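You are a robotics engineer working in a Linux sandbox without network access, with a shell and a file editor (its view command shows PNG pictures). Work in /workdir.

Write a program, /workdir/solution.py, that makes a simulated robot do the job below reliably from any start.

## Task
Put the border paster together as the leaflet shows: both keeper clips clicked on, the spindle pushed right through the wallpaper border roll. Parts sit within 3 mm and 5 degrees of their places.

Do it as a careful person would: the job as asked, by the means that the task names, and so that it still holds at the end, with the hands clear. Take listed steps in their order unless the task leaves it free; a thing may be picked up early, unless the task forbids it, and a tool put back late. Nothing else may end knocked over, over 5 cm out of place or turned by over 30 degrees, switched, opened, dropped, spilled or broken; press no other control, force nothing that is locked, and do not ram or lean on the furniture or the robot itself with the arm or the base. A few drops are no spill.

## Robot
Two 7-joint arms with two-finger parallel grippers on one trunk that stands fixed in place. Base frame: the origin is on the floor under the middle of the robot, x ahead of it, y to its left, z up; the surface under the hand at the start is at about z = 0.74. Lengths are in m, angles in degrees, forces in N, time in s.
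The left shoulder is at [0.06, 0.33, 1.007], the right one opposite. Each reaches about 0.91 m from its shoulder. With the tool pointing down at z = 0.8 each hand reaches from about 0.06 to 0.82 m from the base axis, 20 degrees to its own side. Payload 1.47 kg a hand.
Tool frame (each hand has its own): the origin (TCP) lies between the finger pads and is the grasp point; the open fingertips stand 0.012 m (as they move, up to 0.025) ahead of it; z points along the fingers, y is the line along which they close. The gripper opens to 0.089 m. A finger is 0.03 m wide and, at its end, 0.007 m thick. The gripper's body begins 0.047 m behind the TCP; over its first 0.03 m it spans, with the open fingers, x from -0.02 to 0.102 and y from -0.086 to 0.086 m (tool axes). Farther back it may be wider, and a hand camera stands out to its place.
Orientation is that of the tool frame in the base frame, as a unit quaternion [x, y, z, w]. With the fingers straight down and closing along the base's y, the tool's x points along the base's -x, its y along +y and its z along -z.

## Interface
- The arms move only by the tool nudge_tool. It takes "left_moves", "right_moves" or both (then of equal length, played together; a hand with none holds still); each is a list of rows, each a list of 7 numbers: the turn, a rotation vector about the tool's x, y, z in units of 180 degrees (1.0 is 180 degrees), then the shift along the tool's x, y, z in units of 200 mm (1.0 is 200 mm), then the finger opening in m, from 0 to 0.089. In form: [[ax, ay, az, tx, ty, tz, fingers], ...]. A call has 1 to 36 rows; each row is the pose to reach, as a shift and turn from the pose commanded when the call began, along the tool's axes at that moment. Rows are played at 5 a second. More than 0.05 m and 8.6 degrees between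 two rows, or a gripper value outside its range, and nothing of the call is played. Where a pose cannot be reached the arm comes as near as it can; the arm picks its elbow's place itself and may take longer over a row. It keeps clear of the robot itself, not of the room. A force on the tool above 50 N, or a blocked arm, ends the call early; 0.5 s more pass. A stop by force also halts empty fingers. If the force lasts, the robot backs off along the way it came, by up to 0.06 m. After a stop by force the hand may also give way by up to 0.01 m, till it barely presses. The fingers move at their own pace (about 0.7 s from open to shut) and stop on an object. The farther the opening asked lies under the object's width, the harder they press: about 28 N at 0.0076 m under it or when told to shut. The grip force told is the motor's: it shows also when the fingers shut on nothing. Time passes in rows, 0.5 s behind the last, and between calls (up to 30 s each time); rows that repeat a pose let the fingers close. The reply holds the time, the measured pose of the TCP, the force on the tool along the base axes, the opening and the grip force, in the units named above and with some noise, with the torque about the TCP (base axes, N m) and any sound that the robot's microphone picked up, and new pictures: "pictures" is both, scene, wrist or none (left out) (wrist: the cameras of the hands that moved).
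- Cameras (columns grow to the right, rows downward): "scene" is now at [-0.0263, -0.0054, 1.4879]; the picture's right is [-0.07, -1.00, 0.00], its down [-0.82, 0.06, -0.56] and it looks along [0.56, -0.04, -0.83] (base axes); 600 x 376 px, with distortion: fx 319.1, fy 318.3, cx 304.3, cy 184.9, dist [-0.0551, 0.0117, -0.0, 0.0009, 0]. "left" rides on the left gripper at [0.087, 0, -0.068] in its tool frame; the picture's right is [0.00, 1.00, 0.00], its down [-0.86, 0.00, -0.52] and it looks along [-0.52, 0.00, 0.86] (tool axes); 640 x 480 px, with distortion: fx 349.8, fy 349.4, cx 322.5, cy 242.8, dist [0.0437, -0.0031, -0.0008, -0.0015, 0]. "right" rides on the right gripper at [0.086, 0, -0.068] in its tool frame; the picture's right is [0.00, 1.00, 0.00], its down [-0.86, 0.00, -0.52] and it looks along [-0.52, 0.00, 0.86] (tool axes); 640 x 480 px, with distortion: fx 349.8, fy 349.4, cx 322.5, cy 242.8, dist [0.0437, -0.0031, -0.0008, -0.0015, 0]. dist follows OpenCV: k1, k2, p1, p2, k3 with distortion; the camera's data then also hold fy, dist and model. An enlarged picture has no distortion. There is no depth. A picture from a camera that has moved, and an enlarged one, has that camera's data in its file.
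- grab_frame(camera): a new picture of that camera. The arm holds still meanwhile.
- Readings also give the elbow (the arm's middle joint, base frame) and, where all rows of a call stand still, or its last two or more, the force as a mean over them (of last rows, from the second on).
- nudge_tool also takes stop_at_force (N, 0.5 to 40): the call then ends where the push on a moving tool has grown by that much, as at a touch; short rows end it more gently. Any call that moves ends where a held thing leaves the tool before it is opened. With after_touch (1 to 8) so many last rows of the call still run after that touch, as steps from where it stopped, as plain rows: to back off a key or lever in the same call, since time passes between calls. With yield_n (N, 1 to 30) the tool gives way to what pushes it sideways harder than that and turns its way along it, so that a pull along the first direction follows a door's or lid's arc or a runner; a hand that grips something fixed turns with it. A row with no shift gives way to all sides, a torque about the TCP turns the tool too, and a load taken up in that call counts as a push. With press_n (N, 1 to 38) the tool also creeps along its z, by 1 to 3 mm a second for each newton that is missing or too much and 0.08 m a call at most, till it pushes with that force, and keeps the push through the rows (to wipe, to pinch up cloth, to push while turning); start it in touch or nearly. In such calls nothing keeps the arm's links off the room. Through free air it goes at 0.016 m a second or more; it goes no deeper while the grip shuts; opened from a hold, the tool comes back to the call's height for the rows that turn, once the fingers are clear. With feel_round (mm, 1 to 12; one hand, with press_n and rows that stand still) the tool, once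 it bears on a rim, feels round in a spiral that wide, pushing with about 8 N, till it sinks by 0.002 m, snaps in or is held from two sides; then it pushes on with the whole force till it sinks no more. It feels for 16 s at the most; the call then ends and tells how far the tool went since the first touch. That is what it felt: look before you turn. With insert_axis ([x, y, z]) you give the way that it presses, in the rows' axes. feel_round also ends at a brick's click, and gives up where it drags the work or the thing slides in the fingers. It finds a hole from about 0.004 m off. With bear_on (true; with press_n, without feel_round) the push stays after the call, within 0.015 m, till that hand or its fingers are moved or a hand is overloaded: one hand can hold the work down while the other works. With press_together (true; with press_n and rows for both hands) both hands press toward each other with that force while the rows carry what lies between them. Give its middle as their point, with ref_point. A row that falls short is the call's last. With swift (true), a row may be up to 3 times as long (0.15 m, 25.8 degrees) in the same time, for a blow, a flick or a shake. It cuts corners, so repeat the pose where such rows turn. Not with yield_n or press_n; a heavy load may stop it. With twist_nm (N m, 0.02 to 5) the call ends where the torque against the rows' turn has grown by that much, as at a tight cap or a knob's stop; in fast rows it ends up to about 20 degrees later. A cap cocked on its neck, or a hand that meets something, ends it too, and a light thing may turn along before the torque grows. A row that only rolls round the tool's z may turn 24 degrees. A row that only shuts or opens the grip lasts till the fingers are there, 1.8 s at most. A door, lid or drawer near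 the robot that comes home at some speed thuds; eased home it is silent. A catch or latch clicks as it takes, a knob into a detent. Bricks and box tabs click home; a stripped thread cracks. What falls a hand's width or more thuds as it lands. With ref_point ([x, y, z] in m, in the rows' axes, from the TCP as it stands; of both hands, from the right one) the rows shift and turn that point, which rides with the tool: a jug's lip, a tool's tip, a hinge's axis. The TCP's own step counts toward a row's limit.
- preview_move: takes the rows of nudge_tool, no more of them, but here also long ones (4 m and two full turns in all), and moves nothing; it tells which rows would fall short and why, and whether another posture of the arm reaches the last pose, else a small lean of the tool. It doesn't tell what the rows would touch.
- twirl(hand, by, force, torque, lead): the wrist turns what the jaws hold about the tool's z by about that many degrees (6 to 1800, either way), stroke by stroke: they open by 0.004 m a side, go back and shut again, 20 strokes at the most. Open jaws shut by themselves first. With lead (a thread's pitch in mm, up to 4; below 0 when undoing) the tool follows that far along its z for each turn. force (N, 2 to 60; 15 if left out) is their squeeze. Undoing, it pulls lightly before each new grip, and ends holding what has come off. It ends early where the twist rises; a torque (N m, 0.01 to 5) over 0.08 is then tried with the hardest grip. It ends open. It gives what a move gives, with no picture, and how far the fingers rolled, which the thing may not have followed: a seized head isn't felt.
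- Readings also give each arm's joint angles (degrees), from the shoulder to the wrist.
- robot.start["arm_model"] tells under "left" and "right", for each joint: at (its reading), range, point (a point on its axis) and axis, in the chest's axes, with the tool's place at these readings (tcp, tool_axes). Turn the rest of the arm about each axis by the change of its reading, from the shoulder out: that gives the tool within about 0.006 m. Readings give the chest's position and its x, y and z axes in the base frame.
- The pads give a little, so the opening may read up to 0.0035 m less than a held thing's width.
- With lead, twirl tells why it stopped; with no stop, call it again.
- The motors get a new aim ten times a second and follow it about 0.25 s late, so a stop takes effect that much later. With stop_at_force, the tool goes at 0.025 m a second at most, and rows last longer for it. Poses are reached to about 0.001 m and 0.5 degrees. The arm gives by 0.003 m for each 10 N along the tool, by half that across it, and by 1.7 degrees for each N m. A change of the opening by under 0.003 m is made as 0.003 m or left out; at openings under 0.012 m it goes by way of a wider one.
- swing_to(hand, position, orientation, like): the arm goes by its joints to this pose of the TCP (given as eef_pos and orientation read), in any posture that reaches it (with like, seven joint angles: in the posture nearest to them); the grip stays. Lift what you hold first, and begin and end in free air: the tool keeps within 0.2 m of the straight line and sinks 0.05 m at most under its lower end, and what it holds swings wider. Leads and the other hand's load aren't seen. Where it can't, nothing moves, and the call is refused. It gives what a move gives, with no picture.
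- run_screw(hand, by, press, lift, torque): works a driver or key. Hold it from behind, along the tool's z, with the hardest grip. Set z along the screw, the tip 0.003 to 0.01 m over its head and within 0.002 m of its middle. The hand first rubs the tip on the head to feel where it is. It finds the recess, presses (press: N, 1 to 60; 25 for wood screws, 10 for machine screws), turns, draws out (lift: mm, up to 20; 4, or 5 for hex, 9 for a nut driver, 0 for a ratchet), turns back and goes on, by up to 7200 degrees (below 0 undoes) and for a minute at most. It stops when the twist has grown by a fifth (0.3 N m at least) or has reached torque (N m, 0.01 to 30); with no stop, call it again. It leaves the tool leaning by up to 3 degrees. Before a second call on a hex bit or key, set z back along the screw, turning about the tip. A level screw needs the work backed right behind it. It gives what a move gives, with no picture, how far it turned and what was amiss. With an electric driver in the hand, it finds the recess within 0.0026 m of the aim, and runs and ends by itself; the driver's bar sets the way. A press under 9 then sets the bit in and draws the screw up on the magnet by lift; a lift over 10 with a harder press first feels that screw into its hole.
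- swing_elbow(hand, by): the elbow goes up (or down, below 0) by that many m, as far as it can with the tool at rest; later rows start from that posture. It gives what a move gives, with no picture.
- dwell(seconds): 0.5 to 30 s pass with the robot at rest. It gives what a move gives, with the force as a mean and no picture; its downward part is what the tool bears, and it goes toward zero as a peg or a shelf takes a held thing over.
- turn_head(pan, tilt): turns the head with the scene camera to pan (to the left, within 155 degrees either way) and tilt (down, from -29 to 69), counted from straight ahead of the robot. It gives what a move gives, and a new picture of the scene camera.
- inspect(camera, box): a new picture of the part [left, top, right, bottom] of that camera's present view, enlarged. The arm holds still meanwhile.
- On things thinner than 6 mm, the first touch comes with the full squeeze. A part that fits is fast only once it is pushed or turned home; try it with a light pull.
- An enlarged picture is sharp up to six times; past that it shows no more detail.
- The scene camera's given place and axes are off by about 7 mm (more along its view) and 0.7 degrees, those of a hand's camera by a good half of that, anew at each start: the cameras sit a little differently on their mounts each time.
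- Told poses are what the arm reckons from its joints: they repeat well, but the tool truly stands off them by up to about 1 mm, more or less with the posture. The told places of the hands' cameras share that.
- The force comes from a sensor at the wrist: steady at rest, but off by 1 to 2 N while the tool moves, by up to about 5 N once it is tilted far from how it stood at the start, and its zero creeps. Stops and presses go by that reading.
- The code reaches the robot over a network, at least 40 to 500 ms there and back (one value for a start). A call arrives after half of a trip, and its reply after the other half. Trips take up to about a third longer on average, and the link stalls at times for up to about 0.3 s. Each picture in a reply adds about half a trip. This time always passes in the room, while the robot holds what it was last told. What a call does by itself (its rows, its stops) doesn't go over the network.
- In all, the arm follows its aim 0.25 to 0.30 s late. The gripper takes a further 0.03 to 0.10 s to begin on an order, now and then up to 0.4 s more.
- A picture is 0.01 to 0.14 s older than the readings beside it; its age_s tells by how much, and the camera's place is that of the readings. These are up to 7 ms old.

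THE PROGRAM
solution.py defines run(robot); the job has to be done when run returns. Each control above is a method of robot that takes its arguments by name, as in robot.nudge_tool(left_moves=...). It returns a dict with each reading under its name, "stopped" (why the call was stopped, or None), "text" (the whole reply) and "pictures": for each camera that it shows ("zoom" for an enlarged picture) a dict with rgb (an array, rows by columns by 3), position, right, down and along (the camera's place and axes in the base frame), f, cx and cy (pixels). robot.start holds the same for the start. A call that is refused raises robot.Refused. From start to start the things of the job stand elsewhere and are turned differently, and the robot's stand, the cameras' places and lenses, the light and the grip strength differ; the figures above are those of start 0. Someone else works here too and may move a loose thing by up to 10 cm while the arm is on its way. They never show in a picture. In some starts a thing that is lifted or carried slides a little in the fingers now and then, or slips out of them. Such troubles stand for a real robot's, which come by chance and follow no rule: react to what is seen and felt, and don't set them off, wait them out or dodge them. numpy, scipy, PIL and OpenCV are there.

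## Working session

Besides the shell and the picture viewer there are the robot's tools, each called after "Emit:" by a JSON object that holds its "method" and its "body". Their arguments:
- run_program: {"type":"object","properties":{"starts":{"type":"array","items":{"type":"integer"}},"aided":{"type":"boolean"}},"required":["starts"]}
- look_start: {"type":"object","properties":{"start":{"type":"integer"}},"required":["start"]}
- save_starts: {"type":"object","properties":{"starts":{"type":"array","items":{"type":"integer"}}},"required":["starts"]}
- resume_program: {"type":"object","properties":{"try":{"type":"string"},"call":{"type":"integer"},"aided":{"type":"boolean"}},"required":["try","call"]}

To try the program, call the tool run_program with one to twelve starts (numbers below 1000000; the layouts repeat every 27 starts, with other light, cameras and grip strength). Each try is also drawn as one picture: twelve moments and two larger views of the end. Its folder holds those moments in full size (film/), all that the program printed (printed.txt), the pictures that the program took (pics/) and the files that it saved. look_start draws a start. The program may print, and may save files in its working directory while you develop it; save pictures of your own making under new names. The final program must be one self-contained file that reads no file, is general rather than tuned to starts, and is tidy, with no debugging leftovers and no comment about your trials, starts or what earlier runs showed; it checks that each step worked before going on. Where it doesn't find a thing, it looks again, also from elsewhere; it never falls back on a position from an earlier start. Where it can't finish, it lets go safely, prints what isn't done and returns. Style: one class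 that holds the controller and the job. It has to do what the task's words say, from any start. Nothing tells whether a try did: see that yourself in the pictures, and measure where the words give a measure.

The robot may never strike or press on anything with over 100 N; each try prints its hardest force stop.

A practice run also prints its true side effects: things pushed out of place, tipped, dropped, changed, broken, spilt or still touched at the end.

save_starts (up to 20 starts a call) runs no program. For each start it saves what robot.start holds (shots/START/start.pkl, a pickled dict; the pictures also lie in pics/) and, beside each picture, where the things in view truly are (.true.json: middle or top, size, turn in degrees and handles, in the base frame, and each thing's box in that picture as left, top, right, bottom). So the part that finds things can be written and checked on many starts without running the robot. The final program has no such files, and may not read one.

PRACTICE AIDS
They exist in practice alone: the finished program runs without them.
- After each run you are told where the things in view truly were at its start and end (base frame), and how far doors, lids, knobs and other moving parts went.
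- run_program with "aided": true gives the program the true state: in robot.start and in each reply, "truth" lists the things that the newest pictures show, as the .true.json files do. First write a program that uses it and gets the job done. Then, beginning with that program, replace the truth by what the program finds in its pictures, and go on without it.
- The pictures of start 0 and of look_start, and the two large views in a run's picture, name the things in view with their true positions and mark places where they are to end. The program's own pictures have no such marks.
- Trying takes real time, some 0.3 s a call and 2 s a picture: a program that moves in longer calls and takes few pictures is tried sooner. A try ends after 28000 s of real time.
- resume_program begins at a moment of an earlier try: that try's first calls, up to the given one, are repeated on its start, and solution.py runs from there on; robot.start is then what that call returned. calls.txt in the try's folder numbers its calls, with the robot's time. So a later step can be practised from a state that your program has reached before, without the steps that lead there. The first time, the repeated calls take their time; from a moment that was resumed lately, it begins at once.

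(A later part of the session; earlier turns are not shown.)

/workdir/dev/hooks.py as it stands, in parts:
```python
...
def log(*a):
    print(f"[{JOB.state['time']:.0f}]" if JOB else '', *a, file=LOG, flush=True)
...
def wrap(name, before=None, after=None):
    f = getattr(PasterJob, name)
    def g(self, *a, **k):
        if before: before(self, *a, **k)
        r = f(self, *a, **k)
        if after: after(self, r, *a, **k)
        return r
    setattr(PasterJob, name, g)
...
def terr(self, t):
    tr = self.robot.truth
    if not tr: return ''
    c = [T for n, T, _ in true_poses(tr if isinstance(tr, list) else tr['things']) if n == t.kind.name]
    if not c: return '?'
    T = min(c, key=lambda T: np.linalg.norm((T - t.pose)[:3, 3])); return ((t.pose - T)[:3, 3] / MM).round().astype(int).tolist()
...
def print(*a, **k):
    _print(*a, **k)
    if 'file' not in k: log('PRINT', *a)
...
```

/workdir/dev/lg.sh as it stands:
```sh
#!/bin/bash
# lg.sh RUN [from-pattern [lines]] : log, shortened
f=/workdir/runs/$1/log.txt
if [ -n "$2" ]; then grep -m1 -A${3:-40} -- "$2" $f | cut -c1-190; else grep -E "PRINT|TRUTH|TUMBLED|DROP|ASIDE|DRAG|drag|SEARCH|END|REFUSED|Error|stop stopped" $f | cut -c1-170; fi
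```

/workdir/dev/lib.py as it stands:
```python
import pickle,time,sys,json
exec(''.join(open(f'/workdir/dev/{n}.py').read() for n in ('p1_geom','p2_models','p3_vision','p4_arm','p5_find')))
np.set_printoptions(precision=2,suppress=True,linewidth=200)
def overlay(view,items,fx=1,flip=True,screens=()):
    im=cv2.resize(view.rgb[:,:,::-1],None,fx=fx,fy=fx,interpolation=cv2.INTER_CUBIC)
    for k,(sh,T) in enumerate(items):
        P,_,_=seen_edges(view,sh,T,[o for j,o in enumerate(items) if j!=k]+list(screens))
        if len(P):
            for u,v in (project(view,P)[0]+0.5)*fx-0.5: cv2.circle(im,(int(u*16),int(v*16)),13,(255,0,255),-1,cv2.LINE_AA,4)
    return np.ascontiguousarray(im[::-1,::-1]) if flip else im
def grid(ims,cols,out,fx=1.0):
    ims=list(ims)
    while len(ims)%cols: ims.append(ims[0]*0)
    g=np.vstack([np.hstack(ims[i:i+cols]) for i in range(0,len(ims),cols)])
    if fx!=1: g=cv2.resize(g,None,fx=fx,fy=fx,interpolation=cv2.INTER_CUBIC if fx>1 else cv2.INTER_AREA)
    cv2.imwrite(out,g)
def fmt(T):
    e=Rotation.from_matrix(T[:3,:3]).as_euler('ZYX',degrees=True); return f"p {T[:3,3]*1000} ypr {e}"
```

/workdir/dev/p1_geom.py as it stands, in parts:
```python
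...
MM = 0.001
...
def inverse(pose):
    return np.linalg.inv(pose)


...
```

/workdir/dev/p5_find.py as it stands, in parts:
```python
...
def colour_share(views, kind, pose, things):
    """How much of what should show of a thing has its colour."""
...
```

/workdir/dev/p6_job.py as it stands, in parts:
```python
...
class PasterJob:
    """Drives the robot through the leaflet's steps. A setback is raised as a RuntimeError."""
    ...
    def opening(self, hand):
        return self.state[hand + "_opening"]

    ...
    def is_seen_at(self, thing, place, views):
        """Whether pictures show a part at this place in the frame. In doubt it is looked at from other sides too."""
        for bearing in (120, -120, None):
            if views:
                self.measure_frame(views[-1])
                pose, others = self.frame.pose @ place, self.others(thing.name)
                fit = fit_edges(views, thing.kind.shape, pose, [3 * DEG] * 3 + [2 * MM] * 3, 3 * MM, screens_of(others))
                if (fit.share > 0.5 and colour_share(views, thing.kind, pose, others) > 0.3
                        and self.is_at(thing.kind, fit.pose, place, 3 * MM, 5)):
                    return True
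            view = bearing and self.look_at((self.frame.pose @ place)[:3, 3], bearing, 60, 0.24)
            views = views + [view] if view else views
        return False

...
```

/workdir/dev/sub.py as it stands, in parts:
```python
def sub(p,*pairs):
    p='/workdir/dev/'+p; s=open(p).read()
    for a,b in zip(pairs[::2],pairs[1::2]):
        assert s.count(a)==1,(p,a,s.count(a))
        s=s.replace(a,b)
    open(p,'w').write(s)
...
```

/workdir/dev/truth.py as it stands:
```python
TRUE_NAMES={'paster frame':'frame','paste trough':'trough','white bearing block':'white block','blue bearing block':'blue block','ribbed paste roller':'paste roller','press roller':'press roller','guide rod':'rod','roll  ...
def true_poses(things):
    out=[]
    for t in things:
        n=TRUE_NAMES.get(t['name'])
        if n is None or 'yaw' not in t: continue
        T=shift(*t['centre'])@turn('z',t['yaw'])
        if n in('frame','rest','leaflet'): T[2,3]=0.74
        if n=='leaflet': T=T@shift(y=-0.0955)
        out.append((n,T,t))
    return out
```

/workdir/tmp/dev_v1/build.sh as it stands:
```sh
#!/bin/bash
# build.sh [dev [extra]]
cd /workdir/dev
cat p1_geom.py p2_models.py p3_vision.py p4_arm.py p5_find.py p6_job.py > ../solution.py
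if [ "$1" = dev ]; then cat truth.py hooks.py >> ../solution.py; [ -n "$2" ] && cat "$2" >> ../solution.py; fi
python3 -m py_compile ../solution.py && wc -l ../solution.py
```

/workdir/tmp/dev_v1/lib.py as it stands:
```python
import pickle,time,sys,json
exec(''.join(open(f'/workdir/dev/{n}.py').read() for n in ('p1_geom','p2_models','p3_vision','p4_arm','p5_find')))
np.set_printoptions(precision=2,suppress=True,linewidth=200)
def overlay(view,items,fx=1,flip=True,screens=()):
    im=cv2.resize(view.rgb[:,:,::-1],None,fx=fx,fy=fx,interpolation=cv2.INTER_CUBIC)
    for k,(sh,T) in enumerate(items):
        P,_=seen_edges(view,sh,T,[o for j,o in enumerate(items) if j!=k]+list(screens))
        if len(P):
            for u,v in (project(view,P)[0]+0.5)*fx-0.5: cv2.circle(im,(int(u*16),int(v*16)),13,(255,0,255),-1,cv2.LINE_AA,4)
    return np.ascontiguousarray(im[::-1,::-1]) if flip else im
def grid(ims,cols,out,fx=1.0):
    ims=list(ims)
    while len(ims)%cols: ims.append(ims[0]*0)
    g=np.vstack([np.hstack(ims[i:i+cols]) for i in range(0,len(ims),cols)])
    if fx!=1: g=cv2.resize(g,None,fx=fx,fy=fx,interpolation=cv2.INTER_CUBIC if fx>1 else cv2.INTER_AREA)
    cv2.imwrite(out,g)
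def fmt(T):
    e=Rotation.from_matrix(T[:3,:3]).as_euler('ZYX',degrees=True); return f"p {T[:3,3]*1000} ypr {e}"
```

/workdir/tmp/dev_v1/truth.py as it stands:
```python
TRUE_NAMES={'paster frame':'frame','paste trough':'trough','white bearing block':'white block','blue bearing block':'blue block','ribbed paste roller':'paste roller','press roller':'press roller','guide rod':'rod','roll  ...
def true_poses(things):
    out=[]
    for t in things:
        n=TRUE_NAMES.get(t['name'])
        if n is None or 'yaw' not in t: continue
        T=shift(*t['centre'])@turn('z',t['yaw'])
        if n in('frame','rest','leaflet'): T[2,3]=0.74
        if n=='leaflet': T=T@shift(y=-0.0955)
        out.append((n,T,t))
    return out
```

View /workdir/tmp/v.png

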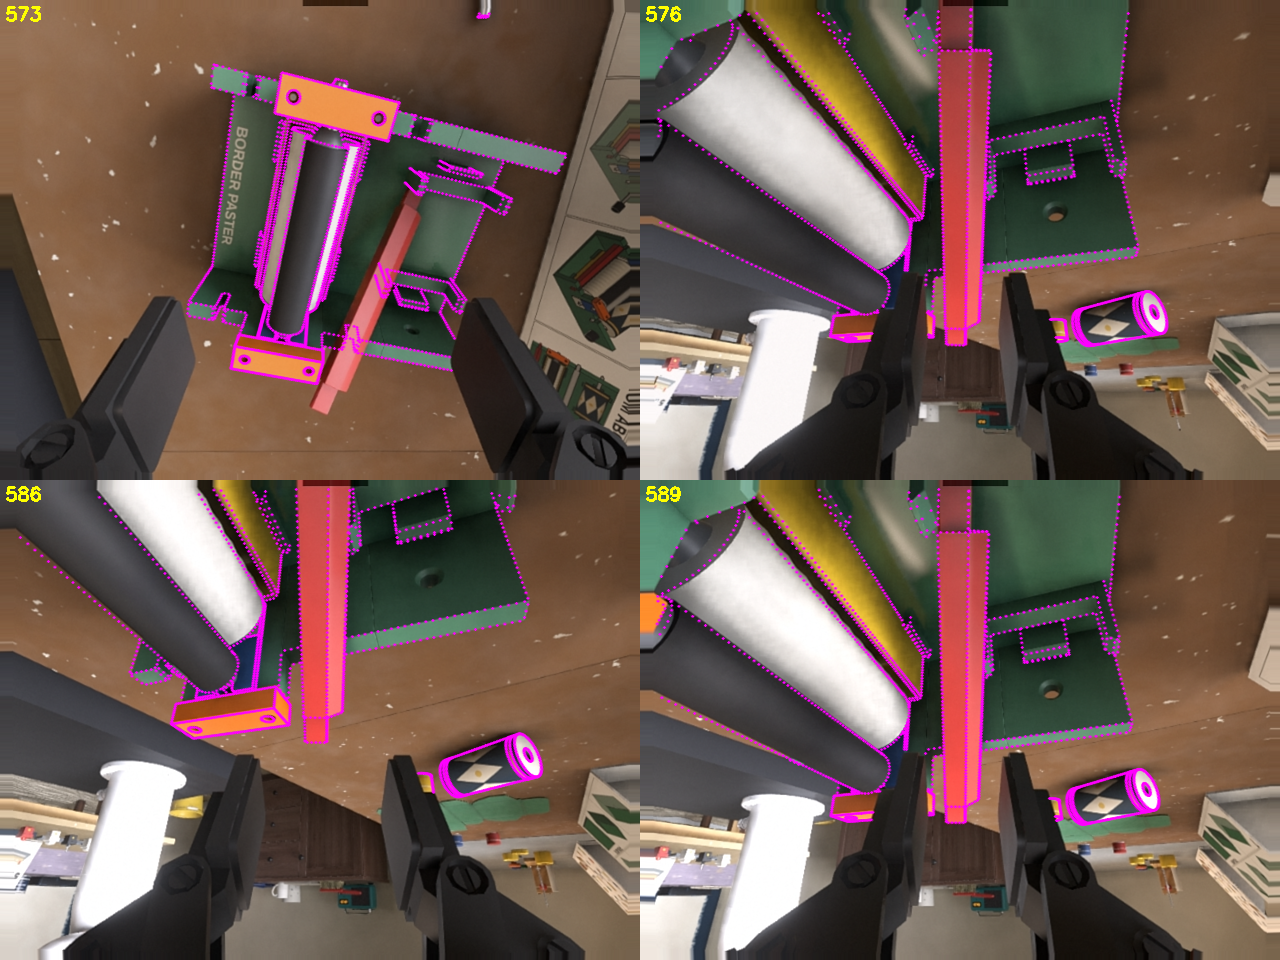

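```bash
cd /workdir && cat dev/sub.py && python3 - <<'E'
exec(open('/workdir/dev/sub.py').read())
sub('p6_job.py', 'if (fit.share > 0.5 and colour_share(views', 'if (fit.share > 0.7 and colour_share(views')
E
cat >> dev/hooks.py <<'E'
wrap('close_on', after=lambda s, r, h, p: r or log(f'   #{s.robot.n} CLOSED at {s.opening(h) * 1000:.1f} for {p.least * 1000:.1f}..{p.width * 1000:.1f}', s.state[h + '_grip_force'], s.state[h + '_contact_force']))
wrap('hand_over', after=lambda s, r, t: r and log(f'   #{s.robot.n} HANDED OVER', terr(s, t)))
E
cat > dev/res.py <<'E'
RESUME = '/workdir/runs/022_start139/state_576.pkl'
FAILS = []
_attempt = PasterJob.attempt
def attempt(s, action, *a):
    r = _attempt(s, action, *a)
    if action.__name__ in ('advance', 'g') and a:
        FAILS.append(r is None) if not r else FAILS.clear()
        if sum(FAILS) > LIMIT: raise KeyError('gave up')
    return r
PasterJob.attempt = attempt
LIMIT = 0
E
dev/build.sh dev res.py
```

```text
def sub(p,*pairs):
    p='/workdir/dev/'+p; s=open(p).read()
    for a,b in zip(pairs[::2],pairs[1::2]):
        assert s.count(a)==1,(p,a,s.count(a))
        s=s.replace(a,b)
    open(p,'w').write(s)
def swap(p,start,end,new):
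    p='/workdir/dev/'+p; s=open(p).read(); assert s.count(start)==1,(start,s.count(start))
    a=s.index(start); b=s.index(end,a) if end else len(s)
    open(p,'w').write(s[:a]+new+s[b:])
2314 ../solution.py
```

Emit:
{"method": "resume_program", "body": {"try": "022_start139", "call": 576, "aided": true}}

```text
start 139: the program ran to its end; ended at 1361 s after 127 calls; force stops 1, the hardest at 50 N; side effects: none; picture: runs/023_start139/film.png
truly, at the start (base frame, m): paster frame middle [0.524, -0.049, 0.791], turned -103.0 degrees; paste trough middle [0.335, -0.5, 0.756], turned -137.0 degrees; white bearing block middle [0.355, -0.218, 0.752], turned 157.0 degrees; blue bearing block middle [0.343, -0.129, 0.757], turned -55.0 degrees; white bearing block middle [0.335, 0.111, 0.752], turned 180.0 degrees; blue bearing block middle [0.353, 0.038, 0.757], turned 113.0 degrees; ribbed paste roller middle [0.314, 0.294, 0.772], turned -107.0 degrees; press roller middle [0.381, 0.273, 0.772], turned -107.0 degrees; guide rod middle [0.612, 0.178, 0.747], turned -92.0 degrees; roll spindle middle [0.493, 0.231, 0.772], turned -107.0 degrees; wiper bar middle [0.574, -0.234, 0.75], turned 0.0 degrees; wallpaper border roll middle [0.553, -0.484, 0.766], turned 25.0 degrees; keeper clip middle [0.404, -0.311, 0.746], turned 172.0 degrees; keeper clip middle [0.427, -0.385, 0.746], turned -94.0 degrees; roller rest middle [0.404, 0.266, 0.758], turned -107.0 degrees; leaflet middle [0.791, -0.049, 0.873], turned -91.0 degrees
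truly, at the end (base frame, m): paster frame middle [0.523, -0.049, 0.791], turned -102.0 degrees; paste trough middle [0.489, -0.042, 0.764], turned -102.0 degrees; white bearing block middle [0.471, -0.118, 0.788], turned 78.0 degrees; blue bearing block middle [0.506, 0.034, 0.817], turned 78.0 degrees; white bearing block middle [0.506, 0.035, 0.788], turned -103.0 degrees; blue bearing block middle [0.361, 0.003, 0.749], turned -22.0 degrees; ribbed paste roller middle [0.433, 0.079, 0.762], turned -150.0 degrees; press roller middle [0.474, 0.148, 0.752], turned 172.0 degrees; guide rod middle [0.539, -0.053, 0.8], turned 78.0 degrees; roll spindle middle [0.588, -0.071, 0.784], turned -103.0 degrees; wiper bar middle [0.442, -0.031, 0.796], turned -102.0 degrees; wallpaper border roll middle [0.59, -0.064, 0.785], turned -103.0 degrees; keeper clip middle [0.462, -0.14, 0.746], turned 62.0 degrees; keeper clip middle [0.466, -0.272, 0.746], turned -65.0 degrees; yellow tester pot middle [0.445, -0.56, 0.755], turned -60.0 degrees; green mailer left inner wall middle [0.386, -0.676, 0.741], turned to -0.0 degrees (shut 90.0, open 0.0)
truly, parts that move: green mailer left inner wall turns from 90 (shut) to 0 (open) degrees: -0 at the start, -0 to -0 on the way, -0 at the end
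The paster is put together.
```

```bash
cd /workdir && cut -c1-220 runs/023_start139/log.txt | head -60
```

```text
[1112] SEARCH frame #0
[1116]   #3 TRUTH blue block is 165 off, at [0.361, 0.003, 0.749] -22.0 90
[1116]   #3 TRUTH paste roller is 138 off, at [0.433, 0.079, 0.762] -150.0 23
[1116]   #3 TRUTH press roller is 206 off, at [0.474, 0.148, 0.752] 172.0 53
[1116]   #3 TRUTH wiper is 143 off, at [0.521, -0.228, 0.747] 100.0 90
[1116]   #3 TRUTH clip is 98 off, at [0.462, -0.14, 0.746] 62.0 0
[1116]   #3 TRUTH clip is 188 off, at [0.469, -0.28, 0.746] -47.0 0
[1116] SEARCH wiper #3
[1119]   #5 observe wiper [18, 132, 51] moved
[1123]   #7 observe wiper [18, 132, 51] moved
[1129]   #10 observe wiper [18, 132, 51] moved
[1129]   #10 TUMBLED wiper [0.52, -0.228, 0.75] yaw 100 tilt 91 slope 0.01 0.76/931 true [([0.521, -0.228, 0.747], 100.0, 90)] 6s
[1148]   #13 observe wiper [-1, -2, 2] moved
[1157]   took left cost 2.0 tilt 0 gaps 24/8 g 20.1 F 27.9 q [49, 61, 0, 56, 0, 63, -31]
[1189]    #31 feel 4 stop short 2.3 [0.6, 0.4, 0.0]
[1192]    #34 HANDED OVER [0, 0, 1]
[1192] STEP wiper #34
[1205]    #39 feel 6 ran short 3.4 [0.0, 0.7, 5.0]
[1206]   took right cost 3.1 tilt 0 gaps 24/5 g 13.9 F 27.4 q [13, 15, 0, 134, 0, 30, 26]
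[1214]   #45 TRUTH clip is 180 off, at [0.466, -0.272, 0.746] -65.0 0
[1214]   #45 held 0.92/307 slid [0.7, 0.1, 0.1] frame [-0.9, -0.3, 0.2, -0.1, 0.1, 0.1] off [-0.2, 0.3, 68.3, 0.2, -0.2, -0.4] lag [-0.1, -0.1, -0.3]
[1217]   #47 held 0.91/307 slid [0.0, 0.1, -0.0] off [0.2, -0.1, 32.3, 0.3, -0.2, 0.1] lag [0.4, -0.2, 0.3]
[1222]   #50 held 0.90/297 slid [0.1, -0.1, -0.1] off [-0.8, 0.3, 0.5, -0.2, 0.1, -0.1] lag [-0.7, 0.2, 1.7]
[1226]   #54 fitted 0.92/339 [-0.8, 0.3, 0.7, 1.0, 0.3, -0.0] true [0, -1, 1]
[1226] STEP rod #54
[1241]   took left cost 0.1 tilt 0 gaps 24/8 g 13.5 F 27.7 q [15, 35, 0, 103, 0, 42, -77]
[1252]   #67 held 0.94/186 slid [0.6, -0.2, 0.6] off [-1.3, -0.4, 60.0, -0.1, 0.4, -0.2] lag [-0.5, -0.2, -0.4]
[1255]   #69 held 0.92/186 slid [0.2, -0.2, 0.1] off [-0.4, -0.4, 27.5, -0.2, 0.2, -0.1] lag [-0.2, 0.1, -0.6]
[1260]    #71 feel 6 ran short 2.1 [-1.2, 0.6, 4.2]
[1260]   #72 held 0.99/185 slid [-0.1, -0.1, 0.0] off [0.4, 0.2, 0.6, -0.1, 0.4, 0.2] lag [0.1, 0.1, 2.1]
[1264]   #76 fitted 0.87/199 [0.5, 0.2, -0.2, -0.0, 0.4, 0.2] true [0, -1, 1]
[1264] STEP roll #76
[1282]   took right cost 0.4 tilt 0 gaps 24/8 g 53.1 F 27.9 q [-17, 25, 0, 117, 0, 38, 138]
[1289]   #87 held 0.91/305 slid [0.5, -0.5, -0.2] frame [-0.7, 0.4, 0.1, -0.0, 0.2, 0.1] off [0.3, 0.1, 97.5, 0.1, -0.6, -0.0] lag [0.2, 0.5, -0.4]
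[1294]   #89 held 0.94/301 slid [0.1, -0.3, -0.3] off [0.4, 0.6, 20.1, 0.1, -0.3, -0.1] lag [0.4, 0.1, -0.3]
[1298]    #91 feel 6 ran short 3.4 [-0.2, 0.4, 3.5]
[1298]   #92 held 0.92/287 slid [-0.1, -0.0, -0.2] off [-1.1, 0.6, 1.8, 0.2, -0.6, -0.1] lag [-0.8, 0.6, 3.3]
[1302]   #96 fitted 0.81/411 [-0.6, 0.4, 0.5, 0.0, -0.1, 0.0] true [-1, -1, 0]
[1302] STEP spindle #96
[1317]   took right cost 2.5 tilt 0 gaps 24/8 g 21.5 F 28.2 q [67, 31, 0, 105, 0, 44, -7]
[1326]   #109 held 0.98/114 slid [1.5, -1.1, 0.8] off [192.3, 0.2, 81.7, 0.0, -0.1, 0.1] lag [0.3, 0.3, 0.3]
[1330]   #111 held 0.96/115 slid [1.5, -1.0, 0.7] off [192.5, -0.4, 0.0, -0.0, -0.2, 0.1] lag [0.4, -0.2, 0.3]
[1349]    #117 feel 7 ran short 2.4 [-1.3, -3.2, 0.5]
[1349]   #118 held 0.00/0 slid [-0.0, 0.0, -0.0] off [1.6, -0.1, -0.5, -0.0, -0.0, 0.2] lag [2.4, 0.0, -0.2]
[1353]    #121 feel 7 ran short 2.7 [-1.2, -3.1, 0.3]
[1353]   #122 held 1.00/12 slid [0.0, -0.0, 0.0] off [1.7, -0.2, -0.2, -0.0, -0.1, 0.1] lag [2.7, 0.1, 0.1]
[1358]   #126 fitted 1.00/36 [0.4, -0.3, 0.1, 0.1, 0.0, 0.2] true [0, 1, 1]
[1361] PRINT The paster is put together.
[1361] END cpu 40 MB 428
```

View /workdir/runs/023_start139/film.png

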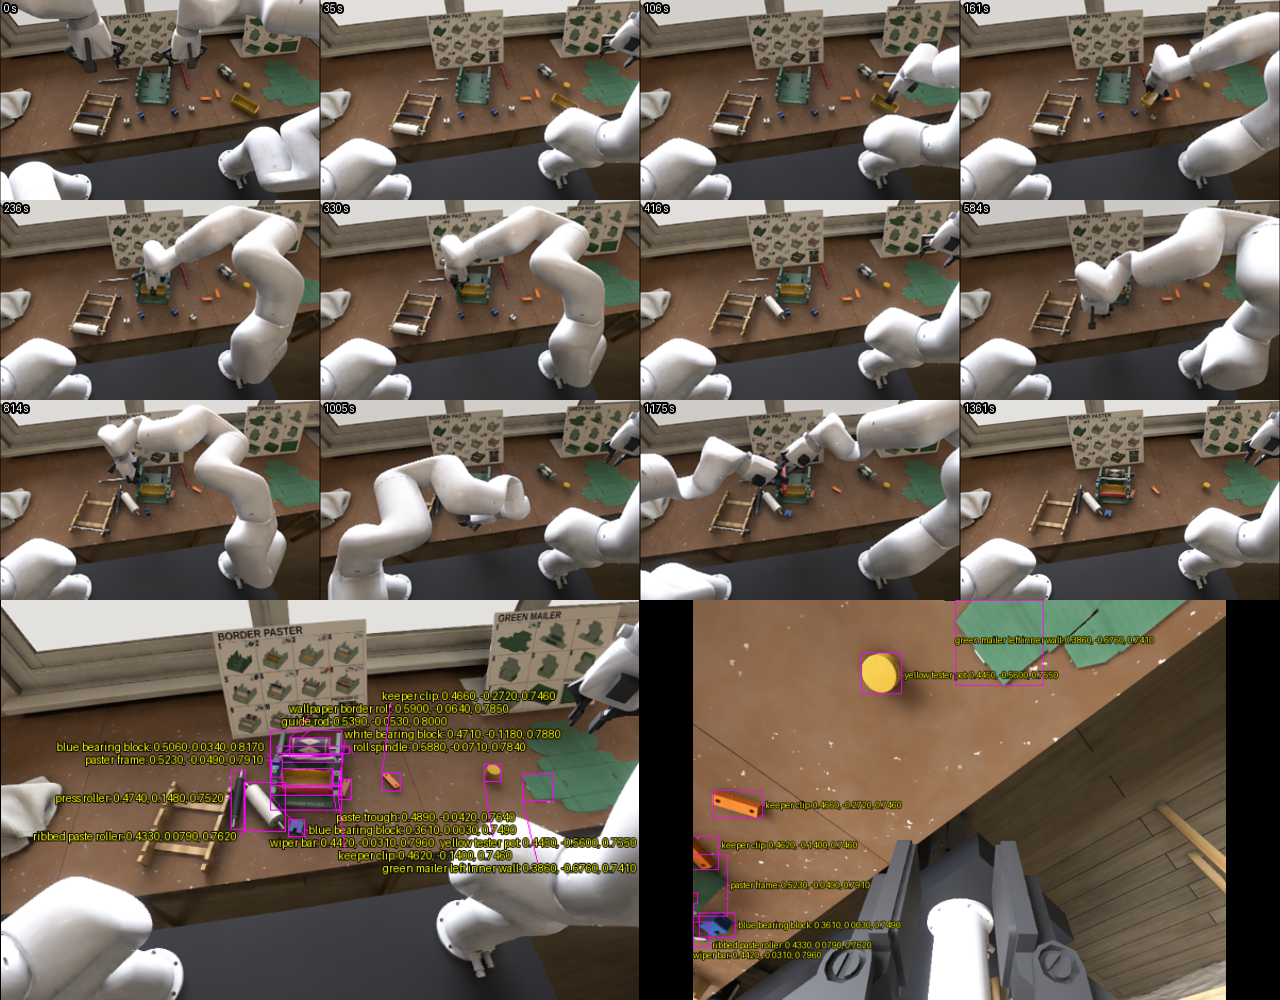

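```bash
cd /workdir && grep -E "STEP|DROP|PRINT|ASIDE|took|TUMBLED|left the tool" runs/022_start135/log.txt | cut -c1-150 | head -22; echo; grep -E "STEP|DROP|PRINT|ASIDE|took|TUMBLED|left the tool" runs/022_start141/log.txt | cut -c1-150 | head -32; echo; dev/lg.sh 022_start139 'STEP trough' 45 | cut -c1-150
```

```text
[82] STEP trough #38
[124]   took right cost 0.5 tilt 0 gaps 24/8 g 56.1 F 27.6 q [8, 16, 0, 133, 0, 31, 82]
[133] DROP trough #48 0.83
[136] PRINT Setback: the trough slipped out of the fingers.
[154]   #60 TUMBLED trough [0.462, -0.057, 0.805] yaw -135 tilt 43 slope 0.69 0.77/1435 true [([0.462, -0.056, 0.805], -135.0, 43)] 8s
[154] STEP trough #60
[181]   took left cost 0.8 tilt 43 gaps 24/8 g 56.1 F 28.1 q [28, 38, 0, 94, 44, 71, -131]
[194]    #75 stop stopped in row 1 (left hand): the held thing left the tool; the commanded pose is now the  [-1.0, -0.1, 2.3]
[196] PRINT Setback: the trough slipped out of the fingers.
[205] STEP white block 2 #80
[221]   took right cost 0.4 tilt 0 gaps 24/8 g 18.8 F 27.8 q [7, 30, 0, 110, 0, 40, -1]
[242] STEP white block 1 #98
[262]   took right cost 0.9 tilt 0 gaps 24/8 g 18.8 F 28.1 q [6, 46, 0, 82, 0, 51, 158]
[265] DROP white block 1 #109 0.19
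[268] PRINT Setback: the white block 1 slipped out of the fingers.
[285]   #121 TUMBLED white block [0.649, -0.235, 0.752] yaw 139 tilt 1 slope 0.01 0.72/1003 true [([0.444, 0.049, 0.788], 90.0, 0), ([0.65, -0.235, 0.
[285] STEP white block 1 #121
[305]   took right cost 0.4 tilt 0 gaps 24/8 g 18.8 F 28.0 q [9, 38, 0, 96, 0, 45, 140]
[325] STEP paste roller #139
[341]   took right cost 1.2 tilt 12 gaps 24/8 g 43.6 F 27.9 q [58, 13, 0, 139, -25, 22, -18]
[365] STEP blue block 1 #161
[389]   took right cost 1.0 tilt 0 gaps 24/8 g 18.8 F 27.7 q [-5, -3, 0, 157, 0, 26, -145]

[60] STEP trough #33
[101]   took right cost 1.0 tilt 0 gaps 24/8 g 56.0 F 26.9 q [8, 48, 0, 80, 0, 53, 98]
[107]    #43 stop stopped (right hand): the held thing left the tool; the commanded pose is now the measured [0.0, 0.8, -0.2]
[110] PRINT Setback: the trough slipped out of the fingers.
[138]   #59 TUMBLED trough [0.686, -0.017, 0.806] yaw 80 tilt 42 slope -0.68 0.61/1236 true [([0.686, -0.017, 0.805], -100.0, 43)] 7s
[138] STEP trough #59
[161]   took left cost 1.4 tilt 27 gaps 24/8 g 56.0 F 27.0 q [21, 56, 0, 61, 31, 62, 86]
[186] STEP white block 1 #82
[198]   took left cost 0.4 tilt 0 gaps 24/8 g 18.8 F 26.5 q [38, 46, 0, 83, 0, 51, 1]
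[201] DROP white block 1 #90 0.89
[204] PRINT Setback: the white block 1 slipped out of the fingers.
[226]   #102 TUMBLED white block [0.695, -0.002, 0.762] yaw -69 tilt 89 slope -1.00 0.80/832 true [([0.614, -0.375, 0.752], -80.0, 0), ([0.695, -0.003
[226] ASIDE white block 1 #102 [ 522. -156.  754.] 175
[270]   took left cost 4.6 tilt 14 gaps 13/8 g 24.0 F 26.4 q [30, 53, 0, 70, -13, 46, 53]
[286] STEP white block 2 #119
[301]   took right cost 1.7 tilt 15 gaps 24/8 g 18.8 F 27.0 q [-3, 41, 0, 88, -4, 65, -11]
[305] DROP white block 2 #128 0.26
[308] PRINT Setback: the white block 2 slipped out of the fingers.
[327]   #140 TUMBLED white block [0.749, -0.362, 0.753] yaw 46 tilt 179 slope -0.02 0.79/874 true [([0.75, -0.362, 0.752], -134.0, 180), ([0.522, -0.1
[327] ASIDE white block 1 #140 [ 522. -156.  756.] 175
[351]   took left cost 2.8 tilt 30 gaps 24/8 g 32.0 F 26.7 q [50, 42, 0, 97, -49, 28, -93]
[356]    #150 stop stopped (left hand): the held thing left the tool; the commanded pose is now the measured  [0.5, -0.5, 0.5]
[360] PRINT Setback: the white block 1 slipped out of the fingers.
[382]   #162 TUMBLED white block [0.501, -0.161, 0.749] yaw 151 tilt 90 slope 1.00 0.65/987 true [([0.75, -0.362, 0.752], -134.0, 180), ([0.502, -0.16
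[400]   #169 TUMBLED white block [0.75, -0.361, 0.752] yaw 46 tilt 180 slope 0.00 0.74/781 true [([0.75, -0.362, 0.752], -134.0, 180), ([0.502, -0.161
[400] ASIDE white block 1 #169 [ 522. -156.  756.] 175
[421]   took left cost 2.8 tilt 30 gaps 24/8 g 32.0 F 26.8 q [58, 67, 0, 47, -27, 81, -57]
[435] STEP white block 1 #185
[450]   took left cost 0.4 tilt 0 gaps 24/8 g 18.8 F 26.9 q [46, 52, 0, 71, 0, 57, -48]
[467] ASIDE white block 2 #203 [ 522. -155.  756.] -5
[488]   took right cost 0.0 tilt 0 gaps 24/8 g 32.0 F 27.3 q [-3, 58, 0, 60, 0, 61, -48]
[502] ASIDE white block 2 #221 [ 522. -155.  754.] 175

[74] STEP trough #38
[113]   took right cost 0.7 tilt 0 gaps 24/8 g 56.1 F 28.3 q [-32, -3, 0, 159, 0, 24, -75]
[119] DROP trough #46 0.58
[122] PRINT Setback: the trough slipped out of the fingers.
[122] SEARCH frame #48
[125]   #51 TRUTH trough is 20 off, at [0.411, -0.237, 0.756] 130.0 0
[125]   #51 TRUTH white block is 51 off, at [0.303, -0.212, 0.752] -54.0 0
[125] SEARCH trough #51
[128]   #53 discover new white block 2[0, 0, 1] unfound ['trough']
[128]   #53 observe trough [14, 0, -15] moved white block 251 clip 26
[133]   #55 observe trough [14, 0, -15] moved
[139]   #58 observe trough [14, 0, -15] moved
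[139]   #58 TUMBLED trough [0.411, -0.237, 0.757] yaw 130 tilt 0 slope 0.00 0.78/1381 true [([0.411, -0.237, 0.756], 130.0, 0)] 7s
[139] STEP trough #58
[158]   took right cost 0.5 tilt 0 gaps 24/8 g 56.1 F 27.8 q [15, 3, 0, 151, 0, 26, 65]
[165]   #68 held 0.60/286 slid [0.6, 0.2, -1.1] off [-0.3, 0.1, 106.8, -0.0, -1.0, 0.0] lag [-0.1, -0.2, -0.2]
[170]   #70 held 0.63/266 slid [0.2, -0.5, 0.0] off [0.2, -0.7, 20.2, -0.1, 0.1, 0.0] lag [0.3, -0.0, -0.7]
[174]    #72 feel 6 stop short 6.6 [-0.3, 0.1, 0.4]
[190]    #73 ROUND ['uch: [-0.0014, -0.0001, -0.0002]'] : it sank and bears again, or is held from two sid
[190]   #74 held 0.56/255 slid [0.1, -0.3, -0.4] frame [0.8, -1.1, 0.4, 0.0, 0.0, 0.5] off [-1.3, -0.4, 4.0, -0.2, -1.0, -0.2] lag [0.0, 0.0, 0.0]
[194]   #77 held 0.65/263 slid [-0.0, 0.1, 0.1] off [-0.2, -0.1, 19.7, -0.2, -0.0, -0.2] lag [-0.2, 0.2, -0.4]
[198]    #79 feel 6 stop short 5.9 [-0.3, 0.1, 0.6]
[198]   #80 held 0.65/258 slid [0.0, -0.0, -0.1] off [-0.1, -0.5, 4.2, -0.1, -0.6, -0.2] lag [-0.9, -0.2, -0.1]
[202]   #83 held 0.64/263 slid [-0.0, 0.0, 0.0] off [-0.5, 0.6, 20.5, -0.1, -0.0, -0.2] lag [-0.5, 0.5, 0.5]
[206]    #85 feel 6 stop short 6.3 [0.0, 0.4, 0.8]
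[206]   #86 held 0.66/260 slid [0.0, 0.0, -0.0] off [-0.0, -0.6, 4.5, -0.1, -0.4, -0.2] lag [-0.9, -0.2, -0.1]
[209]   #89 held 0.66/268 slid [-0.1, 0.1, -0.0] off [0.3, -0.3, 19.8, -0.1, -0.2, -0.1] lag [0.2, -0.3, -0.0]
[213]    #91 feel 6 stop short 5.3 [-0.4, -0.3, 1.6]
[213]   #92 held 0.63/235 slid [0.1, -0.0, 0.1] off [-1.3, -0.4, 4.1, -0.1, -0.3, -0.1] lag [-0.0, -0.1, -0.0]
[217]   #95 held 0.66/263 slid [-0.1, 0.2, -0.1] off [0.3, 0.1, 19.8, -0.1, -0.3, -0.0] lag [-0.2, 0.3, -0.1]
[221]    #97 feel 6 stop short 5.9 [-2.1, 0.1, 1.0]
[221]   #98 held 0.64/260 slid [-0.0, 0.1, -0.1] off [-0.2, -0.2, 4.0, -0.2, -0.6, 0.2] lag [0.3, -1.1, -0.1]
[225]   #101 held 0.61/273 slid [-0.0, 0.0, 0.0] off [0.6, 0.4, 19.9, -0.1, -0.4, -0.0] lag [0.5, 0.6, -0.1]
[229]    #103 feel 6 stop short 5.2 [-0.1, 0.0, 0.3]
[229]   #104 held 0.62/258 slid [-0.0, 0.0, -0.1] off [0.0, -1.3, 3.4, -0.1, -0.8, 0.0] lag [-0.6, 0.6, 0.0]
[232]   #107 held 0.62/269 slid [0.0, -0.0, 0.0] off [0.1, -0.1, 20.5, -0.1, -0.3, 0.0] lag [0.2, 0.2, 0.3]
[236]    #109 feel 6 stop short 5.7 [0.8, 2.0, 1.0]
[236]   #110 held 0.61/261 slid [0.0, -0.0, -0.1] off [0.2, -0.4, 3.9, -0.1, -0.4, 0.1] lag [-1.1, 0.4, 0.1]
[240]   #113 held 0.62/274 slid [-0.0, 0.0, 0.0] off [0.3, 0.3, 19.8, -0.2, -0.2, 0.1] lag [0.5, 0.5, -0.2]
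[244]    #115 feel 6 stop short 5.3 [-0.5, -0.3, 0.6]
[244]   #116 held 0.57/237 slid [-0.0, -0.0, -0.1] off [-1.1, -0.2, 3.9, -0.2, -0.4, 0.2] lag [0.2, -0.3, -0.1]
[248]   #119 held 0.61/265 slid [0.0, -0.0, 0.0] off [-0.1, 0.4, 19.7, -0.2, -0.2, 0.1] lag [-0.1, 0.4, -0.3]
[248] PRINT Setback: the trough does not go into its place.
[260]    #125 feel 4 stop short 1.7 [0.3, -0.3, 0.4]
[264] SEARCH frame #128
[268] STEP trough #131
```

```bash
cd /workdir && dev/lg.sh 022_start139 '\[268\] STEP trough' 12 | cut -c1-170; python3 -c "
import pickle
print([v['n'] for v in pickle.load(open('runs/022_start139/views.pkl','rb')) if 55<v['n']<150])"; python3 dev/rv.py 022_start139 70 74 74r 68r
```

```text
[268] STEP trough #131
[279]   took right cost 0.5 tilt 0 gaps 24/8 g 56.1 F 28.1 q [15, 3, 0, 151, 0, 26, 65]
[286]   #141 held 0.70/292 slid [-0.4, 0.5, -0.0] off [0.4, -0.2, 107.0, 0.0, -0.1, -0.2] lag [-0.2, -0.3, -0.0]
[291]   #143 held 0.66/258 slid [0.0, -0.2, -0.1] off [-0.4, 0.1, 19.8, 0.0, -0.2, -0.3] lag [-0.2, 0.1, -0.6]
[294]   #146 held 0.65/238 slid [0.0, -0.0, 0.0] off [-0.5, 0.0, -0.2, -0.1, -0.2, 0.2] lag [-0.6, 0.3, 1.6]
[298]   #150 fitted 0.87/345 [-0.4, 0.0, 0.1, -0.2, 0.3, 0.2] true [0, 0, 1]
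[298] STEP white block 1 #150
[315]   took right cost 0.4 tilt 0 gaps 24/8 g 18.8 F 27.9 q [58, 26, 0, 117, 0, 37, 149]
[321]   #161 held 0.94/246 slid [-0.2, 0.4, 0.4] off [0.2, 0.3, 78.7, 0.6, -0.1, -0.1] lag [0.0, 0.2, 0.5]
[329]   #164 held 0.96/40 slid [-0.0, -0.0, 0.1] off [-0.4, 0.5, -0.0, 0.2, -0.1, -0.1] lag [-0.1, 0.4, 1.4]
[332]   #168 fitted 0.93/138 [-0.3, 0.5, 0.3, -0.3, -0.0, 0.0] true [-1, 0, 1]
[332] STEP white block 2 #168
[350]   took left cost 0.4 tilt 0 gaps 24/8 g 19.1 F 28.1 q [66, 38, 0, 97, 0, 45, -78]
[58, 61, 68, 70, 74, 77, 80, 83, 86, 89, 92, 95, 98, 101, 104, 107, 110, 113, 116, 119, 124, 131, 134, 141, 143, 146]
```

View /workdir/tmp/v.png

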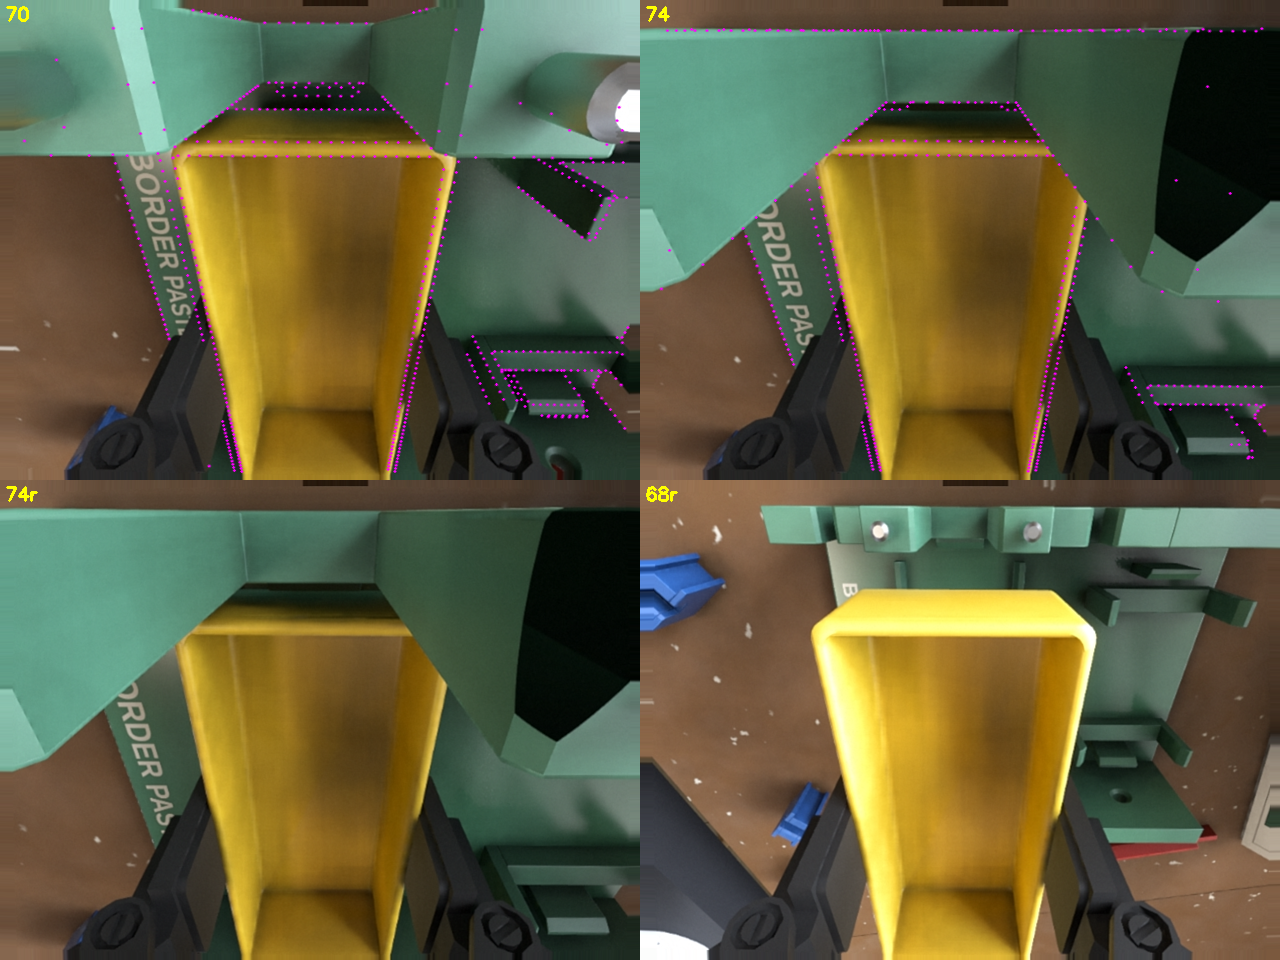

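```bash
cd /workdir && python3 dev/rv.py 022_start139 143 146 141r 116r; python3 - <<'E'
exec(open('/workdir/dev/lib.py').read())
V={v['n']:v for v in pickle.load(open('/workdir/runs/022_start139/views.pkl','rb'))}
for n in (70,74,116,143,146):
    v=V[n]; F=v['after']['frame'][1]
    print(n,'tool in frame',((inverse(F)@v['tool'])[:3,3]/MM).round(1),'cam',((inverse(F)@v['pose'])[:3,3]/MM).round(1),'grip',(v['held'][1][:3,3]/MM).round(1), (inverse(F)@v['tool'])[:3,2].round(3))
E
```

```text
70 tool in frame [  1.4 -35.1  61.4] cam [-81.4 -32.8 124.3] grip [ 0.7 -0.3 17.7] [-0.02 -0.   -1.  ]
74 tool in frame [ -0.3 -34.8  44.9] cam [-83.8 -32.  106.9] grip [ 0.8 -0.5 17.2] [-0.01 -0.   -1.  ]
116 tool in frame [  0.1 -34.3  45.3] cam [-82.4 -32.1 108.7] grip [ 0.7 -0.8 17.4] [-0.03 -0.   -1.  ]
143 tool in frame [ -0.8 -35.   61.9] cam [-85.  -32.7 123. ] grip [-0.4  0.2 18.3] [ 0.  0. -1.]
146 tool in frame [ -0.9 -35.   41.9] cam [-85.1 -33.3 103. ] grip [-0.4  0.2 18.1] [ 0. -0. -1.]
```

View /workdir/tmp/v.png

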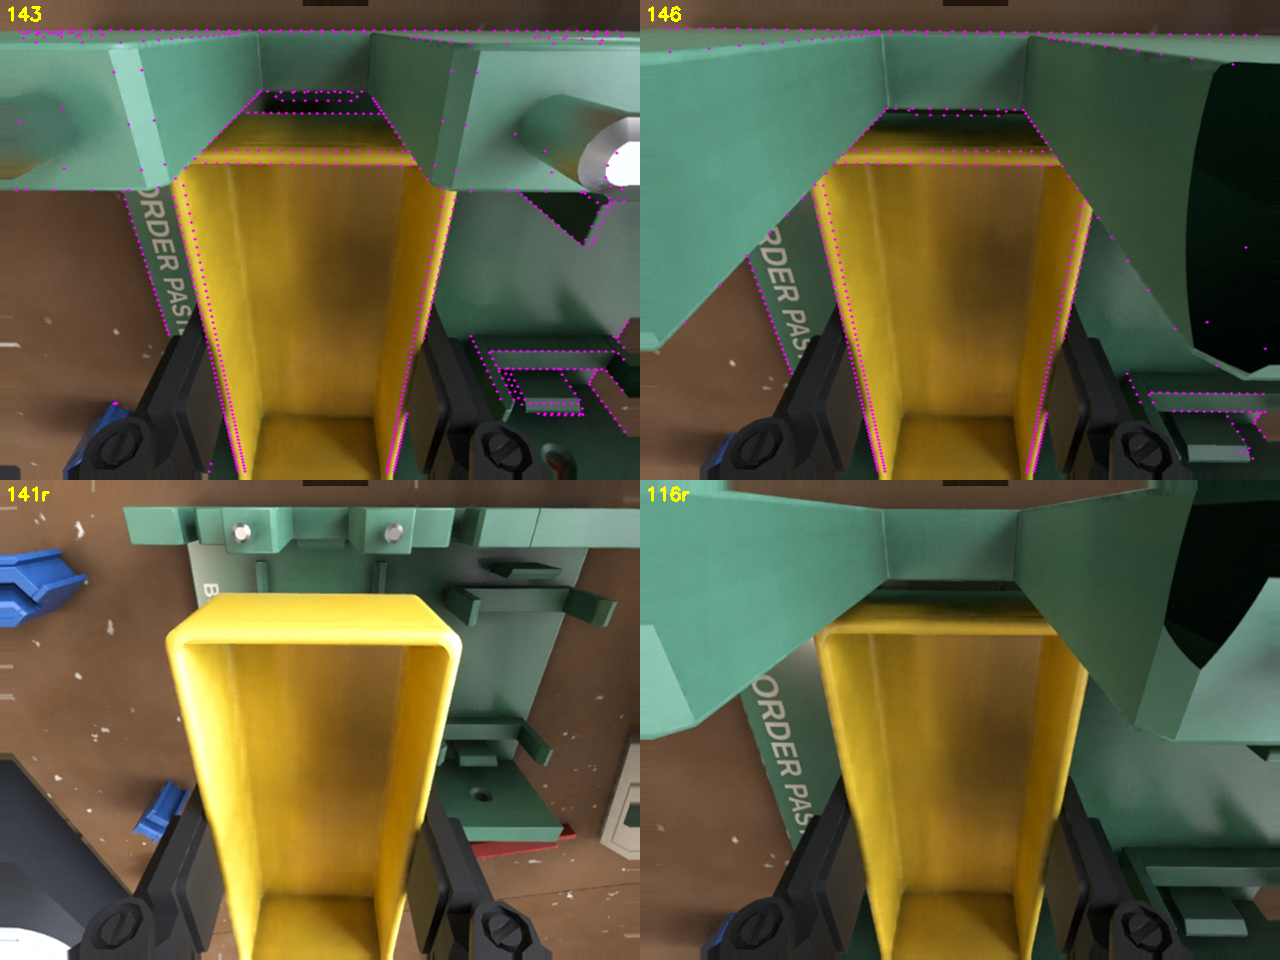

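```bash
cd /workdir && for f in runs/01[5-9]*/log.txt runs/02[012]*/log.txt; do awk -v f=$f '/STEP/{on=($0~/trough/)} on&&/took/{t=$0; sub(/.*cost/,"",t); sub(/gaps.*/,"",t); printf "\n%s %s:", substr(f,6,12), t} on&&/feel 6/{x=$0; sub(/.*short/,"",x); sub(/\[.*/,"",x); printf "%s", x} on&&/ROUND/{printf " R"}' $f; done
```

```text
015_start54/  0.5 tilt 0 :
015_start55/  0.5 tilt 0 :
015_start68/  0.5 tilt 0 :
015_start71/  1.0 tilt 0 :
016_start57/  0.5 tilt 0 :
016_start59/  0.5 tilt 0 : 1.9 
016_start63/  0.5 tilt 0 :
016_start64/  0.5 tilt 0 : 1.6 
016_start66/  0.5 tilt 0 :
016_start72/  0.5 tilt 0 :
019_start83/  0.5 tilt 0 :
019_start85/  0.7 tilt 0 :
019_start87/  1.0 tilt 0 :
019_start88/  0.5 tilt 0 :
019_start89/  0.5 tilt 0 :
019_start92/  0.5 tilt 0 :
020_start100  0.5 tilt 0 :
020_start100  4.7 tilt 26 :
020_start100  3.2 tilt 15 :
020_start100  4.5 tilt 45 :
020_start100  3.2 tilt 15 :
020_start100  0.5 tilt 0 :
020_start82/  0.5 tilt 0 :
020_start89/  0.5 tilt 0 :
020_start94/  0.5 tilt 0 :
020_start96/  0.5 tilt 0 :
020_start97/  0.5 tilt 0 :
021_start111  0.5 tilt 0 :
021_start116  0.5 tilt 0 : 73.1  81.3  93.9  R 3.3  15.4  R 2.7  10.6  R 4.2  4.7  6.4  14.5  R
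021_start121  0.5 tilt 0 :
021_start123  0.5 tilt 0 :
021_start124  0.5 tilt 0 :
021_start127  0.5 tilt 0 : 1.7 
022_start135  0.5 tilt 0 :
022_start135  0.8 tilt 43 :
022_start137  0.5 tilt 0 :
022_start139  0.7 tilt 0 :
022_start139  0.5 tilt 0 : 6.6  R 5.9  6.3  5.3  5.9  5.2  5.7  5.3 
022_start139  0.5 tilt 0 :
022_start141  1.0 tilt 0 :
022_start141  1.4 tilt 27 :
```

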